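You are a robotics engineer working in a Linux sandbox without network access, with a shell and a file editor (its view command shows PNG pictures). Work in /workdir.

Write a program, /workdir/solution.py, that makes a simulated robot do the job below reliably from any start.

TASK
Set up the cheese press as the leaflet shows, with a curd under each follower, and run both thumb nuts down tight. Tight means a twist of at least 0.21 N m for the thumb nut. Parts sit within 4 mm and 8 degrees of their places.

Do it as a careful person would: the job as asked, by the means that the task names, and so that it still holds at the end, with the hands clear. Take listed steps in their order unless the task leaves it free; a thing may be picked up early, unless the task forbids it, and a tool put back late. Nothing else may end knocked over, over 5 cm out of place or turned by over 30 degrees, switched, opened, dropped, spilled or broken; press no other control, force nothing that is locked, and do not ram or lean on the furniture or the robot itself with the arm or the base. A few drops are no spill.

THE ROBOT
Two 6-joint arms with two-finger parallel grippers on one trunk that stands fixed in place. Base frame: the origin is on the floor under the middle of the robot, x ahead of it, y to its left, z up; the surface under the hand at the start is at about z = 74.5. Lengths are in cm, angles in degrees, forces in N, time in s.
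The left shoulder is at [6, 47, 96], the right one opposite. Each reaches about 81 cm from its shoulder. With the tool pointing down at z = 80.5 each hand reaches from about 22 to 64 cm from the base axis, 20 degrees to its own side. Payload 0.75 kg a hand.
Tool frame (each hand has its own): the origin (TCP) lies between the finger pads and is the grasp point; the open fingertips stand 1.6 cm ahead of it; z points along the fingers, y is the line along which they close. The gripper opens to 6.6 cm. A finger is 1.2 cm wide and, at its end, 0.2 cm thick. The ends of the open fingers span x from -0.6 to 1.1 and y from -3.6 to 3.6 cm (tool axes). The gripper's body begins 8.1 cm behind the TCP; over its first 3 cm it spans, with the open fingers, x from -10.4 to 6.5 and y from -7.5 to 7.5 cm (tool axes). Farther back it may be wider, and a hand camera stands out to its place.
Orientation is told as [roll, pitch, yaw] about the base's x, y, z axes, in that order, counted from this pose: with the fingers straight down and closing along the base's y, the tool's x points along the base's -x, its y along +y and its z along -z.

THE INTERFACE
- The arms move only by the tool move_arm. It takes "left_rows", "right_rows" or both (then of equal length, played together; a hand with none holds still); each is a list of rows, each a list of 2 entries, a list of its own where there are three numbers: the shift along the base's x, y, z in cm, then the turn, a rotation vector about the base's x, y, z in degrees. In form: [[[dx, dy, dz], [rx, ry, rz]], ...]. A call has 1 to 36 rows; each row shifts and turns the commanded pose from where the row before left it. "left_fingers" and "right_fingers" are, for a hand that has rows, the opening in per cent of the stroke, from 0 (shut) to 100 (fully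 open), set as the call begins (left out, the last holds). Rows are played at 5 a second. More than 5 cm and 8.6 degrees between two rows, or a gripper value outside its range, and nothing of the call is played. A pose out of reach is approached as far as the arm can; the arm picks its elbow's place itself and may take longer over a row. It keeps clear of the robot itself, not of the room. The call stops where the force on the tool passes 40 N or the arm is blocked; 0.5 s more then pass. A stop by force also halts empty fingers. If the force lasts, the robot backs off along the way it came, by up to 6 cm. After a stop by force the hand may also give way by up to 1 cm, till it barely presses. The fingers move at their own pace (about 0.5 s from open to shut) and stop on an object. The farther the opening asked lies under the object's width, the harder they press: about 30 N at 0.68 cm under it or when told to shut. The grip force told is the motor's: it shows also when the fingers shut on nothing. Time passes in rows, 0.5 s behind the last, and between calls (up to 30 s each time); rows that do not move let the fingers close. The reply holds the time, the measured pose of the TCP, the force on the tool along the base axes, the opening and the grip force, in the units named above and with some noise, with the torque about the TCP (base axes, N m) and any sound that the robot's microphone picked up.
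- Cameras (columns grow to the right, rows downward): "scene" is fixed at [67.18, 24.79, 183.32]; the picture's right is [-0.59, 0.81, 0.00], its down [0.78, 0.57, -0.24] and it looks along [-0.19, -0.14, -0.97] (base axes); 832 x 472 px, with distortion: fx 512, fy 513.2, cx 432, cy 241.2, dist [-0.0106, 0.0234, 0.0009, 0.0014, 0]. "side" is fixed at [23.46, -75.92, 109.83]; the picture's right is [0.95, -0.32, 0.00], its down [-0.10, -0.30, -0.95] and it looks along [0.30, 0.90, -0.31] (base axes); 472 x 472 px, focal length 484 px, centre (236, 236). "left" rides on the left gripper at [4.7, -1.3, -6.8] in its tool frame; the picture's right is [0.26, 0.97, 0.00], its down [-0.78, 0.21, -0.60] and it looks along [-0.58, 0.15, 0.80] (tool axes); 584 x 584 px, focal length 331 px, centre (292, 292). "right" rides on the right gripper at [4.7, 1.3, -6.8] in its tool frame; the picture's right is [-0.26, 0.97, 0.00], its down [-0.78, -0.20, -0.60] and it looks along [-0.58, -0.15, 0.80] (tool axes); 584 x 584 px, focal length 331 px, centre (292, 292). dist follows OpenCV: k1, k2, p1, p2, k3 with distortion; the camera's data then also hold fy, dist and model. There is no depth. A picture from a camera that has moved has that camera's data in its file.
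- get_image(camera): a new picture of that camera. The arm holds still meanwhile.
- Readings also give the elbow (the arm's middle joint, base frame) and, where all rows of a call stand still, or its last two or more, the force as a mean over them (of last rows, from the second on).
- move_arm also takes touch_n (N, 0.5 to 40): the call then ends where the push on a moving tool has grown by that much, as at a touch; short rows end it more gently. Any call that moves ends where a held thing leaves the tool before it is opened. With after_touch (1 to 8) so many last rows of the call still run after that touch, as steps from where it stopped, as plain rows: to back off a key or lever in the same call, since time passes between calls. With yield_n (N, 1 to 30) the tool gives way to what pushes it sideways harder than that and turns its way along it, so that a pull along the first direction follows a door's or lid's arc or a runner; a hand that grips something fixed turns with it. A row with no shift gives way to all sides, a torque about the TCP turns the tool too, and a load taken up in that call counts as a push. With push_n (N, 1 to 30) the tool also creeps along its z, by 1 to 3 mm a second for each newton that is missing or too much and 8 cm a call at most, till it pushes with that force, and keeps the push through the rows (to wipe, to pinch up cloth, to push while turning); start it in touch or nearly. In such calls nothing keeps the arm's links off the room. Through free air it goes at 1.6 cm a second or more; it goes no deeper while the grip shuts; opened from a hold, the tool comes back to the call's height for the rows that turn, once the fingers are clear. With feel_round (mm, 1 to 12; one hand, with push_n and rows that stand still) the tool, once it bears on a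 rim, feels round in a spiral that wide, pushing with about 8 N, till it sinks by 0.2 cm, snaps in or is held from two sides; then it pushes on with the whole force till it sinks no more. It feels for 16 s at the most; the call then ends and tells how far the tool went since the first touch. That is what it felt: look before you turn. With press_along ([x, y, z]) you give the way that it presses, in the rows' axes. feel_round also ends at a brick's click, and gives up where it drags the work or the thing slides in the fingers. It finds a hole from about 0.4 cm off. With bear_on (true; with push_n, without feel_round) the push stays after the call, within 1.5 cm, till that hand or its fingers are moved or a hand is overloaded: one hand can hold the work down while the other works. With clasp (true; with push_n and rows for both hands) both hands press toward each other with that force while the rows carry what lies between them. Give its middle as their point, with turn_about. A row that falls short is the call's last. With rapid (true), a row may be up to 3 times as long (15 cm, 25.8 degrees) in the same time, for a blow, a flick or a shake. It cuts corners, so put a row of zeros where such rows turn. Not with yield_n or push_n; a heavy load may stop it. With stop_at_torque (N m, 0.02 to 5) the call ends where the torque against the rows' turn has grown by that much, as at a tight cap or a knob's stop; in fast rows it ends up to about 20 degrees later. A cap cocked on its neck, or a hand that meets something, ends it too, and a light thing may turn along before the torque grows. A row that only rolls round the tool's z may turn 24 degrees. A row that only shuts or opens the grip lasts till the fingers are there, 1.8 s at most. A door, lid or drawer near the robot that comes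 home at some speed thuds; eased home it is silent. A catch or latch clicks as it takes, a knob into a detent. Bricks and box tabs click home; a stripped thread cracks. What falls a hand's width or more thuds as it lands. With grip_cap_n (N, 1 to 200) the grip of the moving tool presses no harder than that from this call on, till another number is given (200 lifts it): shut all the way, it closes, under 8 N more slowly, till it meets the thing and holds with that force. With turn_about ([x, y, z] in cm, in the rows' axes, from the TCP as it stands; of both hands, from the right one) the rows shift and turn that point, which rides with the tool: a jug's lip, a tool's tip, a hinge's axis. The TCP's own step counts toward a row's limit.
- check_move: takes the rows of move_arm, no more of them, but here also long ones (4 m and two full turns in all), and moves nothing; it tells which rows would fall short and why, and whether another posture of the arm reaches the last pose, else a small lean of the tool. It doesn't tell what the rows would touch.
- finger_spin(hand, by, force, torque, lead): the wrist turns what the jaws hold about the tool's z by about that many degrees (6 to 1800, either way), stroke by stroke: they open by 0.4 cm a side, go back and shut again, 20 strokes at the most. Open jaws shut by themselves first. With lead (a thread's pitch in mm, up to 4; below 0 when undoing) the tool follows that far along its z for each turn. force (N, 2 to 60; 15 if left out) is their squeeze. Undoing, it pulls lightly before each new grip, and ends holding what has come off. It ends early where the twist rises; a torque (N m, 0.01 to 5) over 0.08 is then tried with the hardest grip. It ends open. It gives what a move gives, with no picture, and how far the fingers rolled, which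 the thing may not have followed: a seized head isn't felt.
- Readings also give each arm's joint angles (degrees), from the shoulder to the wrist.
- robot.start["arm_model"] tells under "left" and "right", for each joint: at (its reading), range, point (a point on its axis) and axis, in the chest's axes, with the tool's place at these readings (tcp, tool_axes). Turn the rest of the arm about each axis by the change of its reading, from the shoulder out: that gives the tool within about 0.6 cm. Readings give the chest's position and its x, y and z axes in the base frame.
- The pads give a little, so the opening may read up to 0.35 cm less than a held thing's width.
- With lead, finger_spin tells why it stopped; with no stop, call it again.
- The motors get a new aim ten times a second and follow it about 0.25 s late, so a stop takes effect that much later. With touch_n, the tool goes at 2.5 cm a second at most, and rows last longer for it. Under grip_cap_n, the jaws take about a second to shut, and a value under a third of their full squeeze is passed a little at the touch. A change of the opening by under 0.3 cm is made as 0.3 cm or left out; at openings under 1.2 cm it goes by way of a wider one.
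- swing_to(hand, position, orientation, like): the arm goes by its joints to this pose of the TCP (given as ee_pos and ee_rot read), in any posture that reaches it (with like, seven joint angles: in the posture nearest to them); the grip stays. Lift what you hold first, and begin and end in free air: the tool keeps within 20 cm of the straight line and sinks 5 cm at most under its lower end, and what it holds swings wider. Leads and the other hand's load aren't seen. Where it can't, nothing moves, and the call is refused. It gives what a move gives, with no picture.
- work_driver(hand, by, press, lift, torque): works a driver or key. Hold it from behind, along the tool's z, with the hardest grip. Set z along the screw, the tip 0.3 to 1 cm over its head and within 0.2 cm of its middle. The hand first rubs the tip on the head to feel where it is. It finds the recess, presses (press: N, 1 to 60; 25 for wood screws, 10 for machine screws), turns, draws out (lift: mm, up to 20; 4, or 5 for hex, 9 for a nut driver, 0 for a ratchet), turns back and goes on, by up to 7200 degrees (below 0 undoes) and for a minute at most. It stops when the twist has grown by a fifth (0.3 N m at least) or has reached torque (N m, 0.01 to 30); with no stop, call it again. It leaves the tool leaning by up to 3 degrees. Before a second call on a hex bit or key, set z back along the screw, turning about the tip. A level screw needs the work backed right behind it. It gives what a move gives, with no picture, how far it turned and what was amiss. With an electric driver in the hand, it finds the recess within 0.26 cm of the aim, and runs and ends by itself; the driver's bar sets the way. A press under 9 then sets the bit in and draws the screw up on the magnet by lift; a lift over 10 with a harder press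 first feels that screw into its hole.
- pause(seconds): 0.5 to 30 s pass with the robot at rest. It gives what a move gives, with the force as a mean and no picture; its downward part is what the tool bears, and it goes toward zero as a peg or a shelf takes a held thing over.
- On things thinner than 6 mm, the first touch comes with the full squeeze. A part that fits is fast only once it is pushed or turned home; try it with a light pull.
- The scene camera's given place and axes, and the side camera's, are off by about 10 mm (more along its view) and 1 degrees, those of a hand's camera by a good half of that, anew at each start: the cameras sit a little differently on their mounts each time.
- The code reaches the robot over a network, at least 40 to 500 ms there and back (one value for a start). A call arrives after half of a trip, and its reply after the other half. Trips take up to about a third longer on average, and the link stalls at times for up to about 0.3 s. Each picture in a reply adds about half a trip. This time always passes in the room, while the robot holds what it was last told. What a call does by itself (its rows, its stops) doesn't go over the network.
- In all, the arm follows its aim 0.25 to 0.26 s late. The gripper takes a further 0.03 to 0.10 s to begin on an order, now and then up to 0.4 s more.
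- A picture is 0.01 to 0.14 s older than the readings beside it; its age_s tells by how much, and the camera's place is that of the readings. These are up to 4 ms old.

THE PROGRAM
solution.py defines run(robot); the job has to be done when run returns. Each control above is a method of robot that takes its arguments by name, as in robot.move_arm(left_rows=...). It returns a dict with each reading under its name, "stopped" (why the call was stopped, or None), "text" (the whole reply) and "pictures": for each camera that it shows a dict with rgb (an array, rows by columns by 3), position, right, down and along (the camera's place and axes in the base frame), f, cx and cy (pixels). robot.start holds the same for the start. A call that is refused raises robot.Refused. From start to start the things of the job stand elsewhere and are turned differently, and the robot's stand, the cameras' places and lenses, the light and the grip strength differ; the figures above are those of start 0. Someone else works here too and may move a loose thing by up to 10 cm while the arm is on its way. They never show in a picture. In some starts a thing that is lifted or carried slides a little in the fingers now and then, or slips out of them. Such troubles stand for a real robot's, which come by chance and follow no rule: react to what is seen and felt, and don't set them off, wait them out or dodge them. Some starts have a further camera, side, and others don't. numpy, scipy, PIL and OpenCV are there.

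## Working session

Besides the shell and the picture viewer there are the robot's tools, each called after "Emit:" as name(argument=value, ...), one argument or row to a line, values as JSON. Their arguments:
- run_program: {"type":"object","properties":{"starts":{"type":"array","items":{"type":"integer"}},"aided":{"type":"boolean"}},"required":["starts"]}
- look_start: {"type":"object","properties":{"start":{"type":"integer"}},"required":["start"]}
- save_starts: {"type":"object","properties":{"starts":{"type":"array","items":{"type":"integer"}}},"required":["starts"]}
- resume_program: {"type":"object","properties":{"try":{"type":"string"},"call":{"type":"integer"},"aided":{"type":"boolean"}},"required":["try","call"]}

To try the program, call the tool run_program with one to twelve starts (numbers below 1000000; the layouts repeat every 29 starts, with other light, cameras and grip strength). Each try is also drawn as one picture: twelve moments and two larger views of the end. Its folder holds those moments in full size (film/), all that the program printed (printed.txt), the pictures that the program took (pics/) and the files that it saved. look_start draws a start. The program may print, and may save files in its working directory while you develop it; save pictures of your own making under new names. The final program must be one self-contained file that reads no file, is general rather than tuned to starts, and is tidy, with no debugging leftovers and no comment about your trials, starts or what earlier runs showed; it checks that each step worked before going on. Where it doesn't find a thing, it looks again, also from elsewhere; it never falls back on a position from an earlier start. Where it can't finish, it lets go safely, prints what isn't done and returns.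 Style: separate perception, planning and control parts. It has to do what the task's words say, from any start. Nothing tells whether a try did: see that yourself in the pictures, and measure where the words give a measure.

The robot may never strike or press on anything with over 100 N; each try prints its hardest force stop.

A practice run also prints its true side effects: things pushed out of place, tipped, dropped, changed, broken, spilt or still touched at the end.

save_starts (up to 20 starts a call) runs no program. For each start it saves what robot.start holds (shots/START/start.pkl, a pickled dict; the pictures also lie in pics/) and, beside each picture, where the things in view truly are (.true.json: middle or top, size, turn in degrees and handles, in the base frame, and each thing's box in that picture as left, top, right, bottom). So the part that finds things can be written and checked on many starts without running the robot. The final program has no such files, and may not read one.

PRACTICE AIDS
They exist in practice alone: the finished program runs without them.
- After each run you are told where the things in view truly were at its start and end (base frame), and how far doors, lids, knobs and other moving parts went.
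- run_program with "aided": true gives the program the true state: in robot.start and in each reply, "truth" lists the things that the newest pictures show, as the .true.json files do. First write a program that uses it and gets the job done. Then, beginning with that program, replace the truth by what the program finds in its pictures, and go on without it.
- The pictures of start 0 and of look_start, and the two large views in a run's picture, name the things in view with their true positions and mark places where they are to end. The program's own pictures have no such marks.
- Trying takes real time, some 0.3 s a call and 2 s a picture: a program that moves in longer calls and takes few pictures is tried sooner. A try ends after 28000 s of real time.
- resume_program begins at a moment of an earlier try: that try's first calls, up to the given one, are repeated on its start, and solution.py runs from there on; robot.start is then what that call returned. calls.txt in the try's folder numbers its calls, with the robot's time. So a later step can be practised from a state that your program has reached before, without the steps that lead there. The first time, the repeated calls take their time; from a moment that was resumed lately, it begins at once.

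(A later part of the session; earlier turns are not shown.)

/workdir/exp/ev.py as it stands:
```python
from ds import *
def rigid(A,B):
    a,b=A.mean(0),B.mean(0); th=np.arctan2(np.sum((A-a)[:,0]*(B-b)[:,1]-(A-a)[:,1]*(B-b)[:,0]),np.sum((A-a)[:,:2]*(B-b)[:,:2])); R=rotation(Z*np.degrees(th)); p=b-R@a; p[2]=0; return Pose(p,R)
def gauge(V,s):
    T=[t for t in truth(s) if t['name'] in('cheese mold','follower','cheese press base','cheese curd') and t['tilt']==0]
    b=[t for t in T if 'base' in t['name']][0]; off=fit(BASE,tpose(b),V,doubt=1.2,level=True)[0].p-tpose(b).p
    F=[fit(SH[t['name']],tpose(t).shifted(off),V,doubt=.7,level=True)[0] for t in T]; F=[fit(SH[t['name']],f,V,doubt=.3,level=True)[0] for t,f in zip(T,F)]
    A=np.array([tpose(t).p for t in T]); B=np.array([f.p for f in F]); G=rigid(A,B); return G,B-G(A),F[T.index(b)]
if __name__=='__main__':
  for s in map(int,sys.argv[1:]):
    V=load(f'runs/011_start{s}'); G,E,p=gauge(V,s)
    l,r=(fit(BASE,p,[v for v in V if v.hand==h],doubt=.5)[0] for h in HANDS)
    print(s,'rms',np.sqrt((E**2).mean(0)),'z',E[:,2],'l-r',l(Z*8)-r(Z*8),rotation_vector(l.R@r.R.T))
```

```bash
cd /workdir; cat src/30_search.py src/45_base.py
```

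```text
def tone(rgb):
    """Colours as red over green, green over blue and brightness, all as logarithms."""
    return np.log(rgb.astype(np.float32) + 8) @ np.float32([[1, 0, 1 / 3], [-1, 1, 1 / 3], [0, -1, 1 / 3]])


def trust_map(view):
    """For each pixel, how well it shows the table: 0 behind the fingers and far away."""
    pixels = np.stack(np.meshgrid(*[(np.arange(73) + 0.5) * side / 73 for side in view.size]), -1).reshape(-1, 2)
    rays = unit(np.c_[(pixels - view.centre) / view.f, np.ones(len(pixels))]) @ view.camera.R.T
    trust = np.clip(2.5 * (-rays[:, 2] - 0.4), 0, 1) * ~view.behind_fingers(view.camera.p + 30 * rays)
    trust = cv2.erode(np.float32(trust).reshape(73, 73), np.ones((3, 3)))
    return cv2.resize(trust, view.rgb.shape[1::-1])


class Relief:
    """The edges and tones of many views, gathered in layers of cells over the table.

    Only what truly lies in a cell looks alike from all sides, so only that adds up there.
    """

    CELL, LAYER, LAYERS = 0.25, 0.5, 17
    CORNER, SIZE = vec(16, -68, TABLE_Z), (264, 544)

    def __init__(self, views):
        sums = np.zeros((self.LAYERS, *self.SIZE[::-1], 6), np.float32)
        for view in views:
            image = np.dstack([cv2.GaussianBlur(view.rgb.astype(np.float32), (0, 0), 1.1), trust_map(view)])
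            for k, layer in enumerate(sums):
                flat = view.flatten(image, self.CORNER + Z * k * self.LAYER, self.CELL, self.SIZE)
                trust = cv2.erode(flat[..., 3], np.ones((3, 3)))
                left, top, width, height = cv2.boundingRect(np.uint8(trust > 0))
                if width > 2 and height > 2:
                    window = np.s_[top:top + height, left:left + width]
                    layer[window] += self.evidence(flat[window][..., :3]) * trust[window][..., None]
        self.seen = sums[2, ..., 5].copy()
        self.tones = sums[..., 2:5] / (sums[..., 5:] + 1e-6)
        self.edges = np.array([[cv2.GaussianBlur(layer[..., i] / (layer[..., 5] + 0.7), (0, 0), 0.7) for i in (0, 1)] for layer in sums])

    @staticmethod
    def evidence(rgb):
        """For each cell: its edge as cosine and sine of twice its direction, its tone, and 1."""
        seamless = cv2.morphologyEx(rgb, cv2.MORPH_CLOSE, np.ones((3, 3)))
        dx, dy = (cv2.Sobel(seamless, -1, *order, scale=0.25) for order in ((1, 0), (0, 1)))
        xx, yy, xy = (np.einsum("...c,...c->...", a, b) for a, b in ((dx, dx), (dy, dy), (dx, dy)))
        strength = xx + yy + 25.0 ** 2
        return np.dstack([(yy - xx) / strength, -2 * xy / strength, tone(rgb), np.ones_like(xx)])

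    def table(self):
        """The outline of the table's top, as far as its tone is seen."""
        tones, seen = cv2.blur(self.tones[0], (7, 7)), self.seen > 0.7
        usual = np.median(tones[seen & (tones[..., 0] > np.median(tones[seen][:, 0]))], axis=0)
        alike = cv2.morphologyEx(np.uint8(seen & (norm((tones - usual) / (0.17, 0.22, 0.6)) < 1)), cv2.MORPH_OPEN, np.ones((9, 9)))
        return ConvexHull(np.argwhere(alike)[:, ::-1] * self.CELL + self.CORNER[:2])

    def outline_scores(self, kind, pose):
        """For each cell, how well the edges agree with a part at pose, shifted there.

        Edges along it and across it must both agree, so that the table's seams cannot pass for a part.
        """
        eye = Z * (TABLE_Z + 200)
        points, tangents = kind.shape.edges(pose.local(eye))
        points, tangents = pose(points), tangents @ pose.R.T
        keep = np.flatnonzero(~Thing(kind, pose).hides(eye, points) & (points[:, 2] < TABLE_Z + self.LAYER * (self.LAYERS - 1)))
        cells = np.rint((points - Z * TABLE_Z) / (self.CELL, self.CELL, self.LAYER)).astype(int)
        lengthwise = np.abs(tangents[keep] @ pose.R[:, 0]) > 0.7
        (width, height), scores = self.SIZE, np.zeros((2, *self.SIZE[::-1]), np.float32)
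        for score, group in zip(scores, (keep[lengthwise], keep[~lengthwise])):
            group = group[::len(group) // 45 + 1]
            for (i, j, k), (x, y, _) in zip(cells[group], tangents[group].tolist()):
                edges = self.edges[max(k, 0), :, max(j, 0):height + min(j, 0), max(i, 0):width + min(i, 0)]
                score[max(-j, 0):height + min(-j, 0), max(-i, 0):width + min(-i, 0)] += (x * x - y * y) * edges[0] + 2 * x * y * edges[1]
            score /= len(group) + 1
        return 0.75 * scores.min(0) + 0.25 * scores.max(0)

    def darkness(self, kind, pose, layer):
        """For each cell, how much darker than its surroundings a part at pose would be there."""
        cells = np.int32(np.rint(pose(kind.shape.skin)[:, :2] / self.CELL))
        half = np.abs(cells).max() + 7
        inside = cv2.fillConvexPoly(np.zeros((2 * half + 1,) * 2, np.float32), cv2.convexHull(cells + half), 1)
        round_it = cv2.dilate(inside, np.ones((13, 13))) - cv2.dilate(inside, np.ones((3, 3)))
        return cv2.filter2D(self.tones[layer, ..., 2], -1, round_it / round_it.sum() - inside / inside.sum())

    def proposals(self, kind, known):
        """Poses for a part of this kind at different places, away from the known things, the likeliest first."""
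        taken = np.zeros(self.SIZE[::-1], np.uint8)
        for thing in known:
            if thing.kind is not BOARD or kind is BOARD:
                cells = (thing.pose(thing.shape.skin) - self.CORNER)[:, :2] / self.CELL
                cv2.fillConvexPoly(taken, cv2.convexHull(np.int32(cells)), 1)
        barred = cv2.dilate(taken, np.ones((7, 7))) + 0.15 * np.maximum(2 - self.seen, 0)
        best, which = np.full(taken.shape, -9, np.float32), np.zeros(taken.shape, int)
        poses, penalties = kind.resting_poses(), {}
        for k, pose in enumerate(poses):
            layer = int((pose(kind.core)[2] - TABLE_Z) / self.LAYER + 0.5)
            if layer not in penalties:
                misses = norm((cv2.blur(self.tones[layer], (5, 5)) - np.float32(kind.tone)) / np.float32(kind.spread))
                penalties[layer] = 0.02 * np.minimum(misses, 5) ** 2 + barred
            scores = self.outline_scores(kind, pose) - penalties[layer] - 0.03 * (pose.tilt > 10)
            if kind in (BAR, SPRING, NUT):
                scores += 0.6 * np.minimum(self.darkness(kind, pose, layer), 0.5)
            which[scores > best] = k
            best = np.maximum(best, scores)
        while True:
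            _, score, _, cell = cv2.minMaxLoc(best)
            if score < -0.1:
                return
            yield poses[which[cell[::-1]]].shifted(self.CORNER * (1, 1, 0) + self.CELL * vec(*cell, 0))
            cv2.circle(best, cell, 8, -9, -1)


SEEN, SURE = 0.3, 0.45


def best_views(views, thing, count=6):
    """The views that show most of a thing from nearest."""
    points = thing.pose(thing.shape.skin[::len(thing.shape.skin) // 25 + 1])
    worth = [view.shows(points).mean() / norm(view.camera.p - thing.middle) for view in views]
    return [views[i] for i in np.argsort(worth)[::-1][:count] if worth[i] > 0.3 * max(worth)]


def polish(kind, pose, views, others, doubt=0.6, patience=10):
    """Fits a part from a pose and from many round it, since edges that lie close can mislead a fit."""
    pose, support = fit(kind, pose, views, others, doubt)
    x, y, z = extent = np.ptp(kind.shape.skin, axis=0)
    turn, shift = np.minimum(16, 100 / vec(max(y, z), max(x, z), max(x, y))), np.where(extent >= extent.max(), 0.7, 0.35)
    dice, idle = np.random.default_rng(len(views)), 0
    while idle < (patience if support > 0.62 else 2.5 * patience):
        change = dice.normal(0, [*shift, *turn]) * (dice.random(6) < 0.55) * 1.2
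        change = Pose(change[:3]).turned(change[3:], kind.shape.middle)
        trial = fit(kind, pose @ change, views, others, 0.5)
        idle = 0 if trial[1] > support + 0.02 else idle + 1
        pose, support = max((pose, support), trial, key=lambda entry: entry[1])
    return pose, support


def plausible(thing, known):
    """Whether a thing rests on the table or on another without cutting into any."""
    skin = thing.pose(thing.shape.skin)
    gaps = [skin[:, 2].min() - TABLE_Z]
    gaps += [min(other.distance(skin).min(), thing.distance(other.pose(other.shape.skin)).min()) for other in known]
    return -0.45 < min(gaps) < (1.2 if thing.kind is BAR else 0.7)


def other_ways(kind, pose):
    """Other poses in which a part may lie at the same place."""
    middle = pose(kind.shape.middle)
    if kind.period < OBLONG:
        return [Pose(middle - R @ kind.shape.middle, R) for R in kind.attitudes()]
    leans = np.minimum(22, 140 / np.ptp(kind.shape.skin, axis=0)[[1, 0, 2]])
    poses = [level_pose(pose.p, pose.yaw) @ Pose().turned(leans * (a, b, 0), kind.shape.middle)
             for a in (-1, 0, 1) for b in (-1, 0, 1)]
    return [pose.shifted(Z * (TABLE_Z + lift - pose(kind.shape.skin)[:, 2].min())) for pose in poses for lift in (0, 0.9)]


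def identify(kind, pose, views, known):
    """The thing of this kind that fits the views best near a pose, however it is turned there."""
    thing, loose = Thing(kind, pose), kind not in (BASE, BOARD, LEAFLET)
    views = best_views(views, thing)
    fits = [fit(kind, pose, views, known, 0.7)]
    if loose and fits[0][1] < SURE:
        fits += [fit(kind, way, views, known, 0.7) for way in other_ways(kind, pose)]
    pose, support = max(fits, key=lambda entry: entry[1])
    thing.pose, thing.support = polish(kind, pose, views, known, patience=8 if loose and support > 0.2 else 2)
    return thing if thing.support > SEEN and len(views) > 1 and plausible(thing, known) else None


def search(kind, count, views, relief, known):
    """Up to count things of a kind that the views show apart from the known ones."""
    found = []
    for pose in itertools.islice(relief.proposals(kind, known), count + 7):
        sure = [thing for thing in found if thing.support > SURE]
        if len(sure) >= count:
            break
        if all(thing.distance(pose(kind.shape.middle)) > 1 for thing in sure):
            found += filter(None, [identify(kind, pose, views, known)])
        found.sort(key=lambda thing: -thing.support)
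        found = [a for k, a in enumerate(found) if all(norm(a.middle - b.middle) > a.shape.radius for b in found[:k])]
    return found[:count]


def base_awkwardness(eyes, poses):
    """For poses of the base, how badly the arms reach its rods and the places of its molds."""
    places = np.array([pose(np.outer((-ROD_X, ROD_X, -RING_X, RING_X, 0), X)) for pose in poses])
    reach = np.array([norm((places - eye.kinematics.shoulder)[..., :2]) for eye in eyes])
    nuts = reach[..., :2].min(0)
    cost = ((np.maximum(nuts - 49, 0) / 3) ** 2).sum(1) + 100 * (nuts.max(1) > 55.5)
    cost += ((np.maximum(reach[..., 2:] - 52, 0) / 5) ** 2).sum((0, 2))
    return cost + ((np.maximum(reach[..., :2] - 60, 0) / 8) ** 2).sum((0, 2))


def base_goals(scene, eyes, base):
    """Poses on the bare table at which the press can be worked on, the best first."""
    poses = [level_pose((x, y, base.pose.p[2]), base.pose.yaw + turn)
             for x in np.arange(27, 47, 1.0) for y in np.arange(-14, 15, 1.0) for turn in range(-90, 91, 10)]
    cost = base_awkwardness(eyes, poses)
    cost += [0.01 * abs(wrap(pose.yaw - base.pose.yaw)) + 0.02 * norm(pose.p - base.pose.p) for pose in poses]
    order = np.argsort(cost)[:4000]
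    rim = BASE.shape.solids[0].rim(0.1, 0.6, 1.0)[0]
    rims = np.array([poses[i](rim) for i in order])
    rest = scene.without(base)
    room = rest.clearance(rims, 5, -np.inf).min(1)
    parts = rest.without(*scene.of(BOARD)).clearance(rims + Z, 5, -np.inf).min(1)
    covers = [any(np.all(np.abs(poses[i].local(thing.middle))[:2] < (12, 7)) for thing in rest.things) for i in order]
    inset = scene.inset(rims).min(1)
    cost = cost[order] + 0.3 * (5 - parts) ** 2 + np.maximum(2.5 - np.minimum(room, inset), 0) ** 2
    cost[(room < 1.2) | (inset < 1.0) | covers] = np.inf
    return [poses[order[i]] for i in np.argsort(cost) if cost[i] < 100]


def base_way(start, goal, lift, count):
    """Poses of the base from start to goal, lift above them; it turns mostly on the second half."""
    shares = np.linspace(0, 1, count)
    shares = shares ** 2 * (3 - 2 * shares)
    return [Pose(start.toward(goal, share).p + Z * lift, start.toward(goal, share ** 1.5).R) for share in shares]


def plan_base_move(scene, eyes, base):
    """A goal for the base, how high to lift it, and for each arm the tool's pose in the base's frame."""
    rest, grip, tried = scene.without(base), GRIPS[BASE], []
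    for goal in base_goals(scene, eyes, base):
        if len(tried) >= 25:
            break
        if any(norm(goal.p - other.p) < 2.5 and abs(wrap(goal.yaw - other.yaw)) < 15 for other in tried):
            continue
        tried.append(goal)
        underside = box_points((-11.7, -6.5, 0), (11.7, 6.5, 0.1), 0.8)
        underside = np.vstack([underside, underside + 2.4 * Z])
        for lift in (2.5, 4, 5.5, 7, 8.5, 10):
            way = base_way(base.pose, goal, lift, 16)
            if rest.clearance(np.array([pose(underside) for pose in way])).min() > 1.4:
                break
        way = [base.pose, *way[::3], goal]
        plans = []
        for turns in itertools.permutations(BASE.symmetries()):
            cost, tools = two_hands(scene, eyes, base, way, [[turn @ grasp.holding for grasp in grip.grasps] for turn in turns])
            plans.append((cost, tools))
        cost, tools = min(plans, key=lambda plan: plan[0])
        if cost < 16 + len(tried):
            return goal, lift, tools
    raise Setback("the base cannot be brought within reach")


def two_hands(scene, eyes, base, way, choices):
    """The cheapest pair of holds with which both arms can follow the base along a way."""
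    def costs(eye, hold):
        for pose in (way[0], way[-1], *way[1:-1]):
            yield strain(eye, pose @ hold)
        for pose in (way[0], way[-1]):
            yield strain(eye, (pose @ hold).backed(LOOK_BACK))

    def worst(eye, hold):
        finite = list(itertools.takewhile(np.isfinite, costs(eye, hold)))
        return max(finite) if len(finite) == len(way) + 2 else np.inf

    def surcharge(pair):
        if min(Hand.SHAPE.distance(pair[0].local(pair[1].backed(back)(Hand.BODY))).min() for back in (-LOOK_BACK, 0, LOOK_BACK)) < 3:
            return np.inf
        ends = [(way[0] @ hold).backed(back) for hold in pair for back in (0, 2, 4, LOOK_BACK)]
        along = [pose @ hold for pose in way for hold in pair]
        return scene.crowding(ends, GRIPS[BASE].opening) + scene.without(base).crowding(along, GRIPS[BASE].opening)

    options = [sorted(((worst(eye, hold), hold) for hold in holds), key=lambda option: option[0])[:15] for eye, holds in zip(eyes, choices)]
    return cheapest([(a[0] + b[0], (a[1], b[1])) for a, b in itertools.product(*options)], surcharge)
```

```bash
cd /workdir; cat src/40_planning.py src/50_control.py src/90_dev.py
```

```text
# ======================================================================================
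# PLANNING: room, grasps, routes and places
# ======================================================================================

class Setback(Exception):
    """A step has not worked; it may work when it is tried again."""


class Scene:
    """The table and the things that stand on it."""

    def __init__(self, table, things):
        self.table, self.things = table, things

    def of(self, kind):
        return [thing for thing in self.things if thing.kind is kind]

    def without(self, *things):
        return Scene(self.table, [thing for thing in self.things if thing not in things])

    def inset(self, points):
        """How far points lie inside the table's edge."""
        return -(points[..., :2] @ self.table.equations[:, :2].T + self.table.equations[:, 2]).max(-1)

    def clearance(self, points, reach=3.0, floor=TABLE_Z):
        """How far points are from the table and from all things, up to reach."""
        flat = points.reshape(-1, 3)
        room, low, high = np.minimum(flat[:, 2] - floor, reach), flat.min(0), flat.max(0)
        for thing in self.things:
            skin = thing.pose(thing.shape.skin)
            first, last = skin.min(0) - reach, skin.max(0) + reach
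            if np.all(first < high) and np.all(last > low):
                near = np.flatnonzero(flat[:, 2] < last[2])
                near = near[np.all((flat[near] > first) & (flat[near] < last), axis=1)]
                room[near] = np.minimum(room[near], thing.distance(flat[near]))
        return room.reshape(points.shape[:-1])

    def crowding(self, tools, opening):
        """A cost for how near the hand comes to anything at these poses; infinite if too near."""
        points, needs = Hand.points(opening)
        share = (self.clearance(np.array([tool(points) for tool in tools])) / needs).min()
        return np.inf if share < 1 else 0.8 * max(0, 2.4 - share) ** 2


def strain(eye, tool):
    """A cost for how awkward a pose is for an arm; infinite out of reach."""
    q = eye.told_joints(tool)
    if not eye.kinematics.allows(q):
        return np.inf
    excess = vec(55 - q[2], abs(q[3]) - 40, 35 - q[4], q[4] - 105, abs(q[5]) - 110, 180 - tool.tilt)
    return float(np.sum((np.maximum(excess, 0) / (18, 70, 14, 12, 60, 28)) ** 2))


def cheapest(options, surcharge):
    """Of options (cost, value), the best once each value's surcharge has been added."""
    best = np.inf, None
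    for cost, value in sorted(options, key=lambda option: option[0]):
        if cost >= best[0]:
            break
        best = min(best, (cost + surcharge(value), value), key=lambda option: option[0])
    return best


class Grip:
    """How the fingers take a kind of part.

    They close along its y at point, where it is width thick, with their tips depth beyond it and
    play to spare. The tool may be pitched about that line, or rolled about the part's x, in which
    case the part tips until it lies flat on the pads.
    """

    def __init__(self, point, depth, width, play, force, pitch, roll=0, step=15, headings=(0,), across=Hand.PAD_X):
        self.point, self.width, self.opening, self.force = vec(*point), width, min(width + play, Hand.OPEN), force
        self.pad = vec(across, 0, Hand.TIP - depth)
        angles = itertools.product(headings, range(-pitch, pitch + 1, step), range(-roll, roll + 1, step))
        self.grasps = [Grasp(self, *three) for three in angles]


class Grasp:
    """The tool's pose in a part's frame: as the fingers close, and once they hold it."""

    def __init__(self, grip, heading, pitch, roll):
        R = rotation(Z * heading) @ Hand.DOWN @ rotation(Y * pitch)
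        self.grip, self.pitch, self.cost = grip, pitch, (roll / 12) ** 2
        self.holding = Pose(grip.point - R @ grip.pad, R)
        self.closing = self.holding.turned(X * roll, grip.point)


GRIPS = {
    BASE: Grip((ROD_X, 0, 10.8), 0.9, 2.0, 1.8, 30, 75, headings=range(0, 360, 15)),
    PAN: Grip((0, 4.36, 0.95), 0.45, 0.2, 1.7, 30, 60, 30, 10, headings=(0, 180)),
    MOLD: Grip((0, 2.95, 5.1), 0.8, 0.3, 1.8, 20, 45, headings=(0, 180)),
    CURD: Grip((0, 0, 3.1), 0.6, 5.3, 1.3, 4, 40, step=10),
    FOLLOWER: Grip((0, 0, 3.2), 1.2, 2.6, 1.6, 30, 45),
    BAR: Grip((0, 0, 0.8), 0.55, 3.38, 1.4, 30, 50, 30, 10),
    SPRING: Grip((0, 0, 1.7), 0.6, 1.9, 1.3, 20, 60),
    NUT: Grip((0, 0, 1.1), 0.7, 3.0, 1.4, 30, 60, headings=(7.5, 22.5, 37.5), across=0),
}
LOOK_BACK, HOVER, RELEASE = 7.0, 3.0, 0.8


class Seat:
    """Where a part belongs: at an offset from its host.

    It meets the first edge entry above that place and is let go drop above it. The tool may be
    pitched by pitch at most.
    """

    def __init__(self, kind, host, offset, entry, drop=0.0, pitch=90):
        self.kind, self.host, self.offset, self.entry, self.drop, self.pitch = kind, host, offset, entry, drop, pitch
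        self.part = None

    @property
    def pose(self):
        return self.offset if self.host is None else level_pose(self.host.pose.p, self.host.pose.yaw) @ self.offset


def ways_to_take(scene, eye, thing, grasp):
    """Options (cost, turn) to take a thing with a grasp, and their surcharge."""
    def tools(turn):
        return [(thing.pose @ turn @ grasp.closing).backed(back) for back in (0, 0.7, 1.5, 3, 5, LOOK_BACK)]

    def surcharge(turn):
        way = tools(turn)
        lifted = way[0].shifted(2 * Z)
        if np.isinf(strain(eye, way[-1]) + strain(eye, lifted)):
            return np.inf
        return scene.without(thing).crowding(way + [lifted], grasp.grip.opening) + scene.crowding(way[-1:], Hand.OPEN)

    return [(strain(eye, thing.pose @ turn @ grasp.closing) + grasp.cost, turn) for turn in thing.kind.symmetries()], surcharge


def ways_to_put(scene, eye, seat, holding):
    """Options (cost, turn) to put a part into its seat, the tool being at holding, and their surcharge."""
    def surcharge(turn):
        last = (seat.pose @ turn @ holding).shifted(Z * seat.drop)
        way = [last.shifted(Z * up) for up in np.linspace(0, seat.entry - seat.drop + HOVER, 6)]
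        away = [last.backed(back) for back in (2, 4, LOOK_BACK)]
        if np.isinf(strain(eye, last) + strain(eye, way[-1]) + strain(eye, away[-1])):
            return np.inf
        return scene.crowding(way + away, GRIPS[seat.kind].width + RELEASE)

    at_entry = seat.pose.shifted(Z * seat.entry)
    return [(1.5 * strain(eye, at_entry @ turn @ holding), turn) for turn in seat.kind.symmetries(flips=False)], surcharge


class Carry:
    """A plan: the arm with this eye takes a thing with a grasp and puts it into a seat."""

    def __init__(self, cost, eye=None, thing=None, grasp=None, turn=None, seat=None):
        self.cost, self.eye, self.thing, self.grasp, self.turn, self.seat = cost, eye, thing, grasp, turn, seat


def plan_carry(scene, eyes, thing, seat):
    """The easiest way for one arm to bring a thing into a seat in one go."""
    rest, options, best = scene.without(thing), [], Carry(np.inf)
    for eye, grasp in itertools.product(eyes, GRIPS[thing.kind].grasps):
        if abs(grasp.pitch) <= seat.pitch and norm(thing.middle - eye.kinematics.shoulder) < 90:
            take = ways_to_take(scene, eye, thing, grasp)
            least = min(cost for cost, _ in take[0])
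            if least < np.inf:
                put = ways_to_put(rest, eye, seat, grasp.holding)
                options.append((least + min(cost for cost, _ in put[0]), eye, grasp, take, put))
    for least, eye, grasp, take, put in sorted(options, key=lambda option: option[0]):
        if least >= best.cost:
            break
        cost, turn = cheapest(*take)
        cost += cheapest(*put)[0] if turn else 0
        if cost < best.cost:
            best = Carry(cost, eye, thing, grasp, turn, seat)
    return best


def free_spots(scene, thing):
    """Level poses on the table or on a board where a thing would stand clear of all others."""
    places = np.array([(x, y, TABLE_Z) for x in range(24, 64, 2) for y in range(-50, 51, 2)], float)
    for board in scene.of(BOARD):
        places[board.distance(places + 0.5 * Z) < 0, 2] += BOARD.shape.height
    foot = thing.shape.skin[::len(thing.shape.skin) // 60 + 1] * (1, 1, 0)
    loose, boards = scene.without(thing, *scene.of(BOARD)), Scene(scene.table, scene.of(BOARD))
    for yaw in range(0, OBLONG, 30) if thing.kind.period == OBLONG else (0,):
        feet = places[:, None] + level_pose(0 * Z, yaw)(foot)
        wider = places[:, None] + level_pose(0 * Z, yaw)(foot + unit(foot) * 1.2)
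        even = np.ptp(np.sign(boards.clearance(wider * (1, 1, 0) + Z * (TABLE_Z + 0.5))), axis=1) == 0
        room = np.minimum(loose.clearance(feet + 1.2 * Z, 6, -np.inf).min(1), scene.inset(feet).min(1))
        for place, gap in zip(places[even & (room > 2.5)], room[even & (room > 2.5)]):
            yield level_pose(place, yaw), gap


def plan_relay(scene, eyes, thing, seat):
    """A carry to a free spot from which the thing can better be brought into its seat."""
    def distance(eye, place):
        return norm((place - eye.kinematics.shoulder)[:2])

    first, options = min(eyes, key=lambda eye: distance(eye, thing.middle)), []
    second = min(eyes, key=lambda eye: distance(eye, seat.pose.p) - 8 * (eye is first))
    for pose, gap in free_spots(scene, thing):
        near, far = distance(first, pose.p), distance(second, pose.p)
        across = abs(np.sin(np.radians(pose.yaw - azimuth(pose.p - first.kinematics.shoulder)))) * (thing.kind.period == OBLONG)
        cost = (max(0, near - 54) / 7) ** 2 + (max(0, far - 50) / 4) ** 2 + (max(0, 42 - min(near, far)) / 6) ** 2
        options.append((cost + 0.3 * (6 - gap) + 0.5 * across + 0.02 * norm(pose.p - thing.middle), pose))
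    best, tried = Carry(np.inf), []
    for _, pose in sorted(options, key=lambda option: option[0]):
        if len(tried) >= (3 if best.eye else 12):
            break
        if all(norm(pose.p - other.p) > 5 or abs(wrap(pose.yaw - other.yaw)) > 40 for other in tried):
            tried.append(pose)
            there, carry = Thing(thing.kind, pose), plan_carry(scene, [first], thing, Seat(thing.kind, None, pose, 0.5))
            if carry.eye:
                carry.cost += plan_carry(Scene(scene.table, scene.without(thing).things + [there]), eyes, there, seat).cost
                best = min(best, carry, key=lambda plan: plan.cost)
    return best


def plan_next_carry(scene, eyes, things, seat):
    """The next carry that brings one of the things into a seat, or nearer to it."""
    best = min((plan_carry(scene, eyes, thing, seat) for thing in things), key=lambda plan: plan.cost)
    if best.cost > 10:
        relay = min((plan_relay(scene, eyes, thing, seat) for thing in things), key=lambda plan: plan.cost)
        best = relay if relay.cost + 5 < best.cost else best
    if best.eye is None:
        raise Setback(f"no arm can bring a {seat.kind.name} to its place")
    return best


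def span(a, b):
    """How far the hand's farthest parts go between two tool poses, roughly."""
    return max(norm(a.p - b.p), norm(rotation_vector(a.R @ b.R.T)) / 2.2)


def plan_route(scene, eye, start, goal, opening, load=()):
    """Joint readings from start to goal between which the hand and its load pass everything.

    The room that is asked for grows with the distance from both ends, and so does the height.
    """
    points, needs = Hand.points(opening)
    points, needs = np.vstack([points, np.reshape(load, (-1, 3))]), np.r_[needs, np.full(len(load), 0.1)]

    def measure(tools):
        world = np.array([tool(points) for tool in tools])
        return (scene.clearance(world) - needs).min(1), world[..., 2].min(1) - TABLE_Z

    def detours(q):
        tool = eye.tool(q)
        inward = unit((eye.kinematics.shoulder - tool.p) * (1, 1, 0))
        for up, back in ((4, 0), (8, 0), (13, 0), (18, 0), (23, 0), (2, 7), (7, 9), (15, 13)):
            joints = (eye.told_joints(tool.shifted(up * Z + (back + more) * inward)) for more in range(0, 14, 2))
            yield from itertools.islice(filter(eye.kinematics.allows, joints), 1)

    ends = [eye.tool(start), eye.tool(goal)]
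    end_room, end_height = measure(ends)
    stations = [start, goal, *detours(start), *detours(goal)]
    tools = [eye.tool(q) for q in stations]

    @functools.cache
    def shortfall(a, b):
        count = int(span(tools[a], tools[b]) / 1.2) + 2
        way = [eye.tool(q) for q in np.linspace(stations[a], stations[b], count)]
        room, height = measure(way)
        gone = np.array([[tool.p - end.p for end in ends] for tool in way])
        return max((np.minimum((end_room - 0.2 + 0.15 * norm(gone)).min(1), 1.3) - room).max(),
                   0.3 * (np.minimum((end_height - 1.5 + 0.6 * norm(gone[..., :2])).min(1), 8) - height).max())

    ways = [(0, *vias, 1) for count in (0, 1, 2) for vias in itertools.permutations(range(2, len(stations)), count)]
    options = [(sum(span(tools[a], tools[b]) + 3 for a, b in zip(way, way[1:])), way) for way in ways]
    _, way = cheapest(options, lambda way: 150 * max(0, *map(shortfall, way, way[1:])))
    if max(map(shortfall, way, way[1:])) > 0.8:
        raise Setback("there is no free way for the arm")
    return [stations[i] for i in way]


# ======================================================================================
# CONTROL
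# ======================================================================================

class Arm:
    """One arm: what it reads, where it truly is, and the commands that its friction asks for."""

    STICTION = vec(0.2, 0.95, 0.5, 0.5, 0.3, 0.25)
    FULL_OPENING = 6.6
    

    def __init__(self, hand, start):
        self.hand = hand
        self.kinematics = Kinematics((6, 47 if hand == "left" else -47, 96))
        self.eye = HandEye(self.kinematics)
        self.read(start)
        self.command = self.kinematics.pose(self.told)
        self.lead_up, self.lead_down = self.STICTION.copy(), -self.STICTION

    def read(self, reply):
        R = Rotation.from_euler("xyz", reply[self.hand + "_ee_rot"], degrees=True).as_matrix()
        self.told = self.kinematics.joints(Pose(reply[self.hand + "_ee_pos"], R @ Hand.DOWN))
        self.opening = reply[self.hand + "_width"]

    @property
    def tool(self):
        return self.eye.tool(self.told)

    def commands(self, path):
        """Commanded poses for a path of joint readings: each joint is led by its friction."""
        lead = self.kinematics.joints(self.command) - self.told
        poses = []
        for before, q in zip([self.told] + path, path):
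            lead = np.where(q - before > 0.01, self.lead_up, np.where(q - before < -0.01, self.lead_down, lead))
            poses.append(self.kinematics.pose(q + lead))
        return poses

    def rows(self, poses):
        rows = []
        for pose in poses:
            shift, turn = pose.p - self.command.p, rotation_vector(pose.R @ self.command.R.T)
            parts = int(max(norm(shift) / 4.9, norm(turn) / 8.4)) + 1
            rows += [[(shift / parts).tolist(), (turn / parts).tolist()]] * parts
            self.command = pose
        return rows

    def learn_friction(self, before, way):
        """Takes the lag that a free move has left as the lead of the next."""
        lag = self.kinematics.joints(self.command) - self.told
        moved = (self.told - before) * np.sign(way) > 0.12
        up, down = moved & (way > 0), moved & (way < 0)
        change = np.where(up, lag - self.lead_up, 0) + np.where(down, lag - self.lead_down, 0)
        self.lead_up += change * np.where(up, 0.7, 0.5)
        self.lead_down += change * np.where(down, 0.7, 0.5)
        self.lead_up = np.where(~moved & (way > 0), np.maximum(self.lead_up, lag + 0.05), self.lead_up)
        self.lead_down = np.where(~moved & (way < 0), np.minimum(self.lead_down, lag - 0.05), self.lead_down)


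class Rig:
    """Both arms and the calls to the robot."""

    STILL = [[0, 0, 0], [0, 0, 0]]

    def __init__(self, robot):
        self.robot, self.reply = robot, robot.start
        self.left, self.right = self.arms = [Arm(hand, robot.start) for hand in HANDS]

    def call(self, name, **arguments):
        reply = self.reply = getattr(self.robot, name)(**arguments)
        for arm in self.arms:
            arm.read(reply)
        return reply

    def play(self, paths, learn=True, **options):
        """Moves arms along paths of joint readings. Returns why it was stopped, or None."""
        before = {arm: arm.told for arm in paths}
        rows = {arm: arm.rows(arm.commands(path)) for arm, path in paths.items()}
        length = max(len(r) for r in rows.values())
        for first in range(0, length, 36):
            part = {arm.hand + "_rows": (r + [self.STILL] * (length - len(r)))[first:first + 36] for arm, r in rows.items()}
            reply = self.call("move_arm", **part, **options)
            if reply["stopped"]:
                for arm in paths:
                    arm.command = arm.kinematics.pose(arm.told)
                return reply["stopped"]
        for arm, path in paths.items() if learn else ():
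            last_leg = path[-1] - ([before[arm]] + path)[max(0, len(path) - 4)]
            arm.learn_friction(before[arm], np.where(last_leg * (path[-1] - before[arm]) > 0, last_leg, 0))
        return None

    def anchor(self, arm):
        """Names the commanded pose outright, as rows only tell its changes."""
        angles = Rotation.from_matrix(arm.command.R @ Hand.DOWN).as_euler("xyz", degrees=True)
        joints = self.reply[arm.hand + "_joint angles"]
        self.call("swing_to", hand=arm.hand, position=arm.command.p.tolist(), orientation=angles.tolist(), like=joints)

    def line(self, arm, goal, step=3.0):
        """Joint readings along a straight way that starts and ends gently."""
        start = arm.tool
        turn = norm(rotation_vector(goal.R @ start.R.T))
        count = int(max(norm(goal.p - start.p) / step, turn / (2.2 * step)) * 1.25) + 2
        shares = np.arange(1, count + 1) / count
        shares = 0.5 * shares + 0.5 * shares ** 2 * (3 - 2 * shares)
        return [arm.eye.told_joints(start.toward(goal, share)) for share in shares]

    def move(self, arm, goal, step=3.0, **options):
        return self.play({arm: self.line(arm, goal, step)}, **options)

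    def fingers(self, arm, opening, **options):
        share = float(np.clip(100 * opening / arm.FULL_OPENING, 0, 100))
        return self.call("move_arm", **{arm.hand + "_rows": [self.STILL], arm.hand + "_fingers": share}, **options)

    def shot(self, arm):
        picture = self.robot.get_image(camera=arm.hand)["pictures"][arm.hand]
        return arm.eye, arm.told, picture


# ---------------- practice harness (not part of the final program) ----------------
import pickle as _pickle, time as _time, traceback as _tb
np.set_printoptions(precision=2, suppress=True, linewidth=200)
_LOGF = open("dev.txt", "w")
def dbg(*a): print(*a, file=_LOGF, flush=True)
class _Spy:
    def __init__(s, robot): s._r = robot; s.start = robot.start; s.Refused = robot.Refused; s.log = []; s.truth = robot.start.get("truth"); s.time = 0
    def _strip(s, o):
        d = dict(o); d["pictures"] = {c: {k: v for k, v in p.items() if k != "rgb"} for c, p in o.get("pictures", {}).items()}
        return d
    def __getattr__(s, name):
        f = getattr(s._r, name)
        def call(**k):
            try: o = f(**k)
            except s.Refused as e: dbg("REFUSED", name, e); raise
            s.log.append((name, k, s._strip(o)))
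            if o.get("truth"): s.truth = o["truth"]
            s.time = o.get("time", s.time)
            extra = {a: b for a, b in o.items() if not a.startswith(("left_", "right_", "chest", "left joints", "right joints")) and a not in ("text", "time", "pictures", "truth", "stopped", "taken")}
            if o.get("stopped") or extra: dbg("  call", len(s.log), name, "t", s.time, "stopped:", o.get("stopped"), extra or "")
            return o
        return call
_main = run
def run(robot):
    global SPY
    SPY = _Spy(robot); t0 = _time.time()
    try: _main(SPY)
    except Exception: dbg(_tb.format_exc()); raise
    finally:
        dbg("real s", round(_time.time() - t0), "cpu", round(_time.process_time()))
        _pickle.dump((SPY._strip(robot.start), SPY.log), open("log.pkl", "wb"))
```

```bash
cd /workdir; cat exp/pl.py exp/ds.py exp/sv.py exp/e7.py build.sh tr.py
```

```text
from ref import *
def make(s):
    if s in STARTS and s!=12: T=[Thing(SH[n],p) for n,p,_,_ in reference(s)]
    else: T=[Thing(SH[t['name']],tpose(t) if 'board' not in t['name'] else level_pose([*t['centre'][:2],74.5],t['yaw'])) for t in truth(s) if t['name'] in SH]
    B=[t for t in T if t.kind is BOARD]
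    if len(B)<2: T.append(Thing(BOARD,B[0].pose.shifted(58.3*Y)))
    T.append(Thing(LEAFLET,Pose([B[0].pose.p[0]+18.7,min(b.pose.p[1] for b in B)+29.5,78.3],rotation(Z*-90)@rotation(X*60))))
    return Scene(ConvexHull([(22,-60),(22,62),(100,62),(100,-60)]),T)
eyes=[HandEye(Kinematics((6,y,96))) for y in (47,-47)]
def seats(sc,kind):
    base=sc.of(BASE)[0]; z=DECK+PAN_FLOOR; P=lambda x,z:Pose((x,0,z))
    return {PAN:[Seat(PAN,base,P(0,DECK),.92)],MOLD:[Seat(MOLD,base,P(e*RING_X,z),1.4) for e in ENDS],CURD:[Seat(CURD,base,P(e*RING_X,z+.45),5.55,3.5) for e in ENDS],FOLLOWER:[Seat(FOLLOWER,base,P(e*RING_X,z+4.45),1.55) for e in ENDS],BAR:[Seat(BAR,base,P(0,11.6),6)],SPRING:[Seat(SPRING,base,P(e*ROD_X,13.2),4.4) for e in ENDS],NUT:[Seat(NUT,base,P(e*ROD_X,17.4),.2,pitch=0) for e in ENDS]}[kind]
if __name__=='__main__':
  for s in map(int,sys.argv[1:]):
    sc=make(s); base=sc.of(BASE)[0]; t0=time.time()
    try: goal,lift,tools=plan_base_move(sc,eyes,base)
    except Setback as e: print(s,e); continue
    line='%d goal %s yaw %.0f turn %.0f lift %.1f awk %.1f tilts %s t%.0f |'%(s,goal.p[:2],wrap(goal.yaw,180),wrap(goal.yaw-base.pose.yaw),lift,base_awkwardness(eyes,[goal])[0],[round(180-t.tilt) for t in tools],time.time()-t0); base.pose=goal
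    for k in KINDS[3:]:
        loose=sc.of(k); line+=' '+k.name[:3]
        for seat in seats(sc,k):
            for _ in range(3):
                try: c=plan_next_carry(sc,eyes,loose,seat)
                except Setback as e: line+=' FAIL'; break
                line+=' %s%d%s(%.0f)'%('LR'[eyes.index(c.eye)],c.grasp.pitch,'' if c.seat is seat else '>',c.cost); c.thing.pose=c.seat.pose
                if c.seat is seat: loose.remove(c.thing); break
    print(line,'t%.0f'%(time.time()-t0),flush=True)
import sys,pickle,time; sys.path.insert(0,'/workdir')
from S import *
from tr import truth
np.set_printoptions(precision=2,suppress=True,linewidth=200)
def load(d):
    sh=pickle.load(open(d+'/shots.pkl','rb')); er=pickle.load(open(d+'/errors.pkl','rb'))
    eyes=[HandEye(Kinematics((6,y,96))) for y in (47,-47)]
    for e,x in zip(eyes,er): e.errors=x; e.stand=Pose(er[2],er[3])
    V=[]
    for s in sh:
        e=eyes[int(s[0])]; v=View(s[2],e,s[1],s[3] if len(s)>3 else 6.6)
        v.tag=s[4] if len(s)>4 else 'survey'; v.hand=HANDS[int(s[0])]
        if len(s)>5: v.right=eyes[1].tool(s[5])
        V.append(v)
    return V
def sheet(ims,cols,out='/workdir/v/a.png'):
    h=max(i.shape[0] for i in ims); w=max(i.shape[1] for i in ims); cols=min(cols,len(ims)); rows=(len(ims)+cols-1)//cols
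    m=np.zeros((rows*h,cols*w,3),np.uint8)
    for k,i in enumerate(ims): m[k//cols*h:k//cols*h+i.shape[0],k%cols*w:k%cols*w+i.shape[1]]=i
    cv2.imwrite(out,m[...,::-1])
def crop(v,p,rad,size=300,pts=(),cols=None):
    c=v.project(np.array(p,float)); r=rad*v.f[0]/norm(v.camera.p-p); s=size/2/r
    M=np.array([[-s,0,size/2+s*c[0]],[0,-s,size/2+s*c[1]]])
    im=cv2.warpAffine(v.rgb,M,(size,size),flags=cv2.INTER_CUBIC)
    for k,q in enumerate(pts):
        q=M@[*q,1]; cv2.circle(im,(int(q[0]*16),int(q[1]*16)),16,(255,0,0) if cols is None else tuple(int(x) for x in cols[k]),-1,cv2.LINE_AA,4)
    return im
SH={'whey pan':PAN,'cheese mold':MOLD,'press spring':SPRING,'cheese curd':CURD,'follower':FOLLOWER,'thumb nut':NUT,'press bar':BAR,'cheese press base':BASE,'first cheese press parts board':BOARD,'second cheese press parts board':BOARD}
def tpose(t): return level_pose(vec(*t['centre'])-Z*t['size'][2]/2,t['yaw'])
def overlay(v,th,rad=None,size=310,others=(),at=None):
    p,_=visible_edges(v,th,others); return crop(v,th.middle if at is None else at,rad or th.shape.radius*1.15,size,v.project(th.pose(p)))
def rect(v,pose,z,hx,hy,res=40,grid=True):
    xs,ys=np.arange(-hx,hx,1/res),np.arange(hy,-hy,-1/res); P=np.stack([*np.meshgrid(xs,ys),np.full((len(ys),len(xs)),z)],-1)
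    im=cv2.remap(v.rgb,v.project(pose(P)).astype(np.float32),None,cv2.INTER_CUBIC)
    if grid:
        for a in range(-int(hx),int(hx)+1):
            for b in range(-int(hy),int(hy)+1): cv2.circle(im,(int((a+hx)*res),int((hy-b)*res)),2 if a%5==0 and b%5==0 else 1,(0,0,255),-1)
    return im

SURVEY=[(32,20,98,0,0,0),(40,16,98,5,-50,0),(50,18,99,10,-85,0),(57,27,98,10,-10,-15),(59,40,98,8,60,0),(55,54,99,3,90,10),(44,54,98,0,20,18),(34,44,102,-8,10,-15),(42,36,108,15,55,0),(47,34,98,-12,-25,0),(50,22,99,28,50,10)]
def survey(rig):
    shots=[]
    for a in rig.arms: rig.anchor(a)
    for x,y,z,t,r,l in SURVEY:
        rig.play({a: rig.line(a,a.kinematics.facing(vec(x,yy,z),t,s*r,s*l),3.6) for a,s,yy in ((rig.left,1,y),(rig.right,-1,-1-0.85*y))})
        shots+=[rig.shot(a) for a in rig.arms]
    return shots
def thing(n): return [t for t in SPY.truth if t['name']==n]

SURVEY=[(32,20,98,0,0,0),(40,16,98,5,-50,0),(50,18,99,10,-85,0),(57,27,98,10,-10,-15),(59,40,98,8,60,0),(55,54,99,3,90,10),(44,54,98,0,20,18),(34,44,102,-8,10,-15),(42,36,108,15,55,0),(47,34,98,-12,-25,0),(50,22,99,28,50,10)]
def survey(rig):
    shots=[]
    for a in rig.arms: rig.anchor(a)
    for x,y,z,t,r,l in SURVEY:
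        rig.play({a: rig.line(a,a.kinematics.facing(vec(x,yy,z),t,s*r,s*l),3.6) for a,s,yy in ((rig.left,1,y),(rig.right,-1,-1-0.85*y))})
        shots+=[rig.shot(a) for a in rig.arms]
    return shots
def thing(n): return [t for t in SPY.truth if t['name']==n]
def run(robot):
    rig=Rig(robot); T=list(SPY.truth)
    shots=survey(rig); dbg(calibrate(shots)); _pickle.dump([a.eye.errors for a in rig.arms],open('errors.pkl','wb'))
    out=[(e is rig.right.eye,q,p,6.6,'survey') for e,q,p in shots]
    def snap(a,tag):
        e,q,p=rig.shot(a); out.append((a is rig.right,q,p,a.opening,tag,rig.right.told))
    park={a:a.kinematics.facing(vec(30,s*38,100)) for a,s in((rig.left,1),(rig.right,-1))}
    rig.play({a:rig.line(a,park[a]) for a in rig.arms})
    base=[t for t in T if 'base' in t['name']][0]; B=level_pose(base['centre'],base['yaw']); rods=[B([s*10,0,0])[:2] for s in (-1,1)]
    for a,names in((rig.left,['whey pan','cheese mold','press spring']),(rig.right,['cheese curd','follower','press bar','thumb nut'])):
        k=a.kinematics
        for n in names:
            t=max([t for t in T if t['name']==n],key=lambda t:min(norm(r-t['centre'][:2]) for r in rods)); c=np.array(t['centre'])
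            for dt,roll,lean in[(0,0,0),(0,80,0),(0,40,22),(22,0,0),(0,-40,-22),(0,-85,0)]:
                for tilt in range(0,50,4):
                    g=k.facing(c,tilt+dt,roll,lean); g=g.shifted(-g.axis*(9.5 if t['size'][0]>6 else 8))
                    if k.stretch(g)<58 and k.allows(k.joints(g)): break
                else: continue
                if min(norm(r-g.p[:2]) for r in rods)<14: continue
                if norm((g.p-a.tool.p)[:2])>9:
                    rig.move(a,Pose([*a.tool.p[:2],max(93,a.tool.p[2])],a.tool.R).shifted(-2*unit(a.tool.p-k.shoulder))); rig.move(a,k.facing(g.p*[1,1,0]+[-3,0,93],20,0))
                rig.move(a,g); snap(a,n)
        rig.move(a,a.tool.shifted(vec(-5,0,10))); rig.move(a,park[a])
    for w in(5.5,4.4,3.3,2.2,1.2,0,6.6):
        for a in rig.arms: rig.fingers(a,w); snap(a,'own')
    rig.move(rig.left,Pose([30,16,97],rotation(X*-40)@rotation(Z*-90)@Arm.FINGERS_DOWN))
    for roll in(-130,-90,-45,0,45,90,130):
        rig.move(rig.right,rig.right.kinematics.facing(vec(29,-8,90),0,roll)); snap(rig.left,'other')
    _pickle.dump(out,open('shots.pkl','wb'))
#!/bin/bash
# ./build.sh            -> final file
# ./build.sh dev        -> final + harness
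# ./build.sh exp/x.py   -> library parts + experiment + harness
cd /workdir
LIB=$(ls src/[0-5]*.py)
if [ -z "$1" ]; then cat $LIB src/[6-8]*.py > solution.py
elif [ "$1" = dev ]; then cat $LIB src/[6-8]*.py src/90_dev.py > solution.py
else cat $LIB $(ls src/[6-8]*.py 2>/dev/null) "$1" src/90_dev.py > solution.py; fi
cat $LIB $(ls src/[6-8]*.py 2>/dev/null) > S.py
python -m py_compile solution.py && wc -l solution.py
import json,glob
def truth(s):
    out=[];
    for c in ('scene','side','left','right'):
        try: d=json.load(open(f'/workdir/shots/{s}/pics/000_{c}.true.json'))
        except FileNotFoundError: continue
        for t in d['things']:
            if not any(o['name']==t['name'] and o['centre']==t['centre'] for o in out): out.append(t)
    return out
```

View /workdir/start0/pics/000_scene.png

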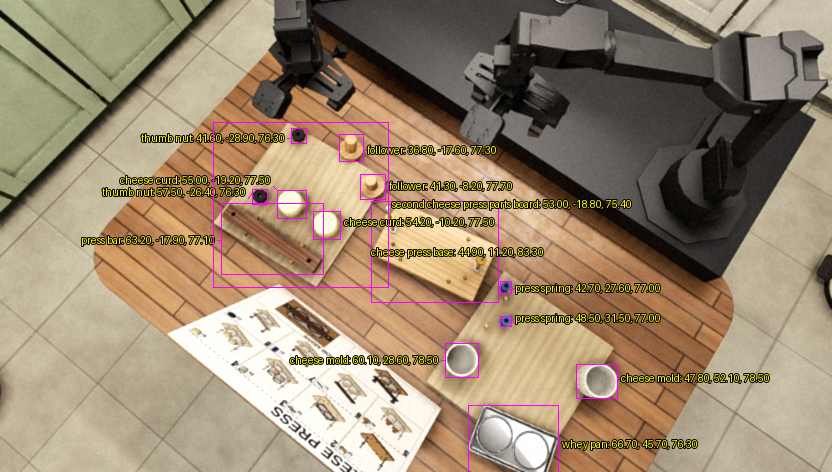

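```bash
cd /workdir; export OMP_NUM_THREADS=1; cat exp/ref.py; (cd exp; python pl.py 4 10 12 13 14 15 16 17 18 19 > ../v/p1.txt & python pl.py 20 21 22 23 24 25 26 27 28 > ../v/p2.txt; wait); cat v/p1.txt v/p2.txt
```

```text
from ev import *
import os
STARTS=(0,1,2,4,9,10,12,13,14,16,23,27)
def reference(s):
    f=f'runs/011_start{s}/ref.pkl'
    if os.path.exists(f): return [(n,Pose(p,R),sup,t) for n,p,R,sup,t in pickle.load(open(f,'rb'))]
    V=load(f'runs/011_start{s}'); G=gauge(V,s)[0]; out=[]
    for t in truth(s):
        if t['name'] not in SH: continue
        sh=SH[t['name']]; c=G(np.array(t['centre'])); yaw=t['yaw']+G.yaw
        VV=sorted([v for v in V if v.inside(v.project(c),10)],key=lambda v:norm(v.camera.p-c))[:8]
        best=(None,-1)
        if 'board' in t['name'] or 'base' in t['name']: starts=[G@tpose(t)]; VV=V
        else:
            Rs=[rotation(Z*(yaw+d)) for d in ((0,15,30) if sh is NUT else (0,))]
            if t['tilt']>2: Rs=[rotation(t['tilt']*(rotation(Z*a)@X))@R for R in Rs for a in range(0,360,30)]
            starts=[Pose(c-R@sh.shape.middle,R) for R in Rs]
        for p in starts:
            r=fit(sh,p,VV,doubt=.5)
            if r[1]>best[1]: best=r
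        p,sup=fit(sh,best[0],VV,doubt=.2); out.append((t['name'],p.p,p.R,sup,t))
        print(s,t['name'][:16],'sup %.2f'%sup,'tilt %.0f/%d'%(p.tilt,t['tilt']),p(sh.shape.middle)-c,len(VV)) if sup<.45 or abs(p.tilt-t['tilt'])>3 or (norm(p(sh.shape.middle)-c)>.35 and 'board' not in t['name']) else None
    pickle.dump(out,open(f,'wb')); return reference(s)
if __name__=='__main__':
    for s in map(int,sys.argv[1:]): print(s,len(reference(s)))
20 goal [31.  1.] yaw -90 turn 80 lift 2.5 awk 2.0 tilts [30, 15] t1 | whe L10(1) mol L0(0) L0(1) cur R0(0) R-10(0) fol R0(0) R-15(1) bar R-10(1) spr L-15(2) L-30(3) thu R0(0) R30>(4) L0(0) t4
21 goal [31.  0.] yaw 86 turn 50 lift 2.5 awk 1.9 tilts [15, 15] t1 | whe L0(1) mol L0(0) L0(1) cur R-10(0) R-10(0) fol R0(0) R0(0) bar R-10(1) spr L-30(3) L0(0) thu R0(0) R30>(5) L0(0) t4
22 goal [31.  0.] yaw -90 turn 0 lift 4.0 awk 1.9 tilts [30, 30] t1 | whe L-20>(3) L0(1) mol L0(1) L0(0) cur R-10(0) R-20(1) fol R0(0) R0(0) bar R0(4) spr L0(0) L-30(3) thu R30>(4) L0(0) R0(0) t5Traceback (most recent call last):
  File "/workdir/exp/pl.py", line 15, in <module>
    sc=make(s); base=sc.of(BASE)[0]; t0=time.time()
  File "/workdir/exp/pl.py", line 3, in make
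    if s in STARTS and s!=12: T=[Thing(SH[n],p) for n,p,_,_ in reference(s)]
                                                               ~~~~~~~~~^^^
  File "/workdir/exp/ref.py", line 7, in reference
    V=load(f'runs/011_start{s}'); G=gauge(V,s)[0]; out=[]
  File "/workdir/exp/ds.py", line 6, in load
    sh=pickle.load(open(d+'/shots.pkl','rb')); er=pickle.load(open(d+'/errors.pkl','rb'))
                   ~~~~^^^^^^^^^^^^^^^^^^^^^
FileNotFoundError: [Errno 2] No such file or directory: 'runs/011_start4/shots.pkl'
Traceback (most recent call last):
  File "/workdir/exp/pl.py", line 15, in <module>
    sc=make(s); base=sc.of(BASE)[0]; t0=time.time()
  File "/workdir/exp/pl.py", line 3, in make
    if s in STARTS and s!=12: T=[Thing(SH[n],p) for n,p,_,_ in reference(s)]
                                                               ~~~~~~~~~^^^
  File "/workdir/exp/ref.py", line 7, in reference
    V=load(f'runs/011_start{s}'); G=gauge(V,s)[0]; out=[]
  File "/workdir/exp/ds.py", line 6, in load
    sh=pickle.load(open(d+'/shots.pkl','rb')); er=pickle.load(open(d+'/errors.pkl','rb'))
                   ~~~~^^^^^^^^^^^^^^^^^^^^^
FileNotFoundError: [Errno 2] No such file or directory: 'runs/011_start23/shots.pkl'
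```

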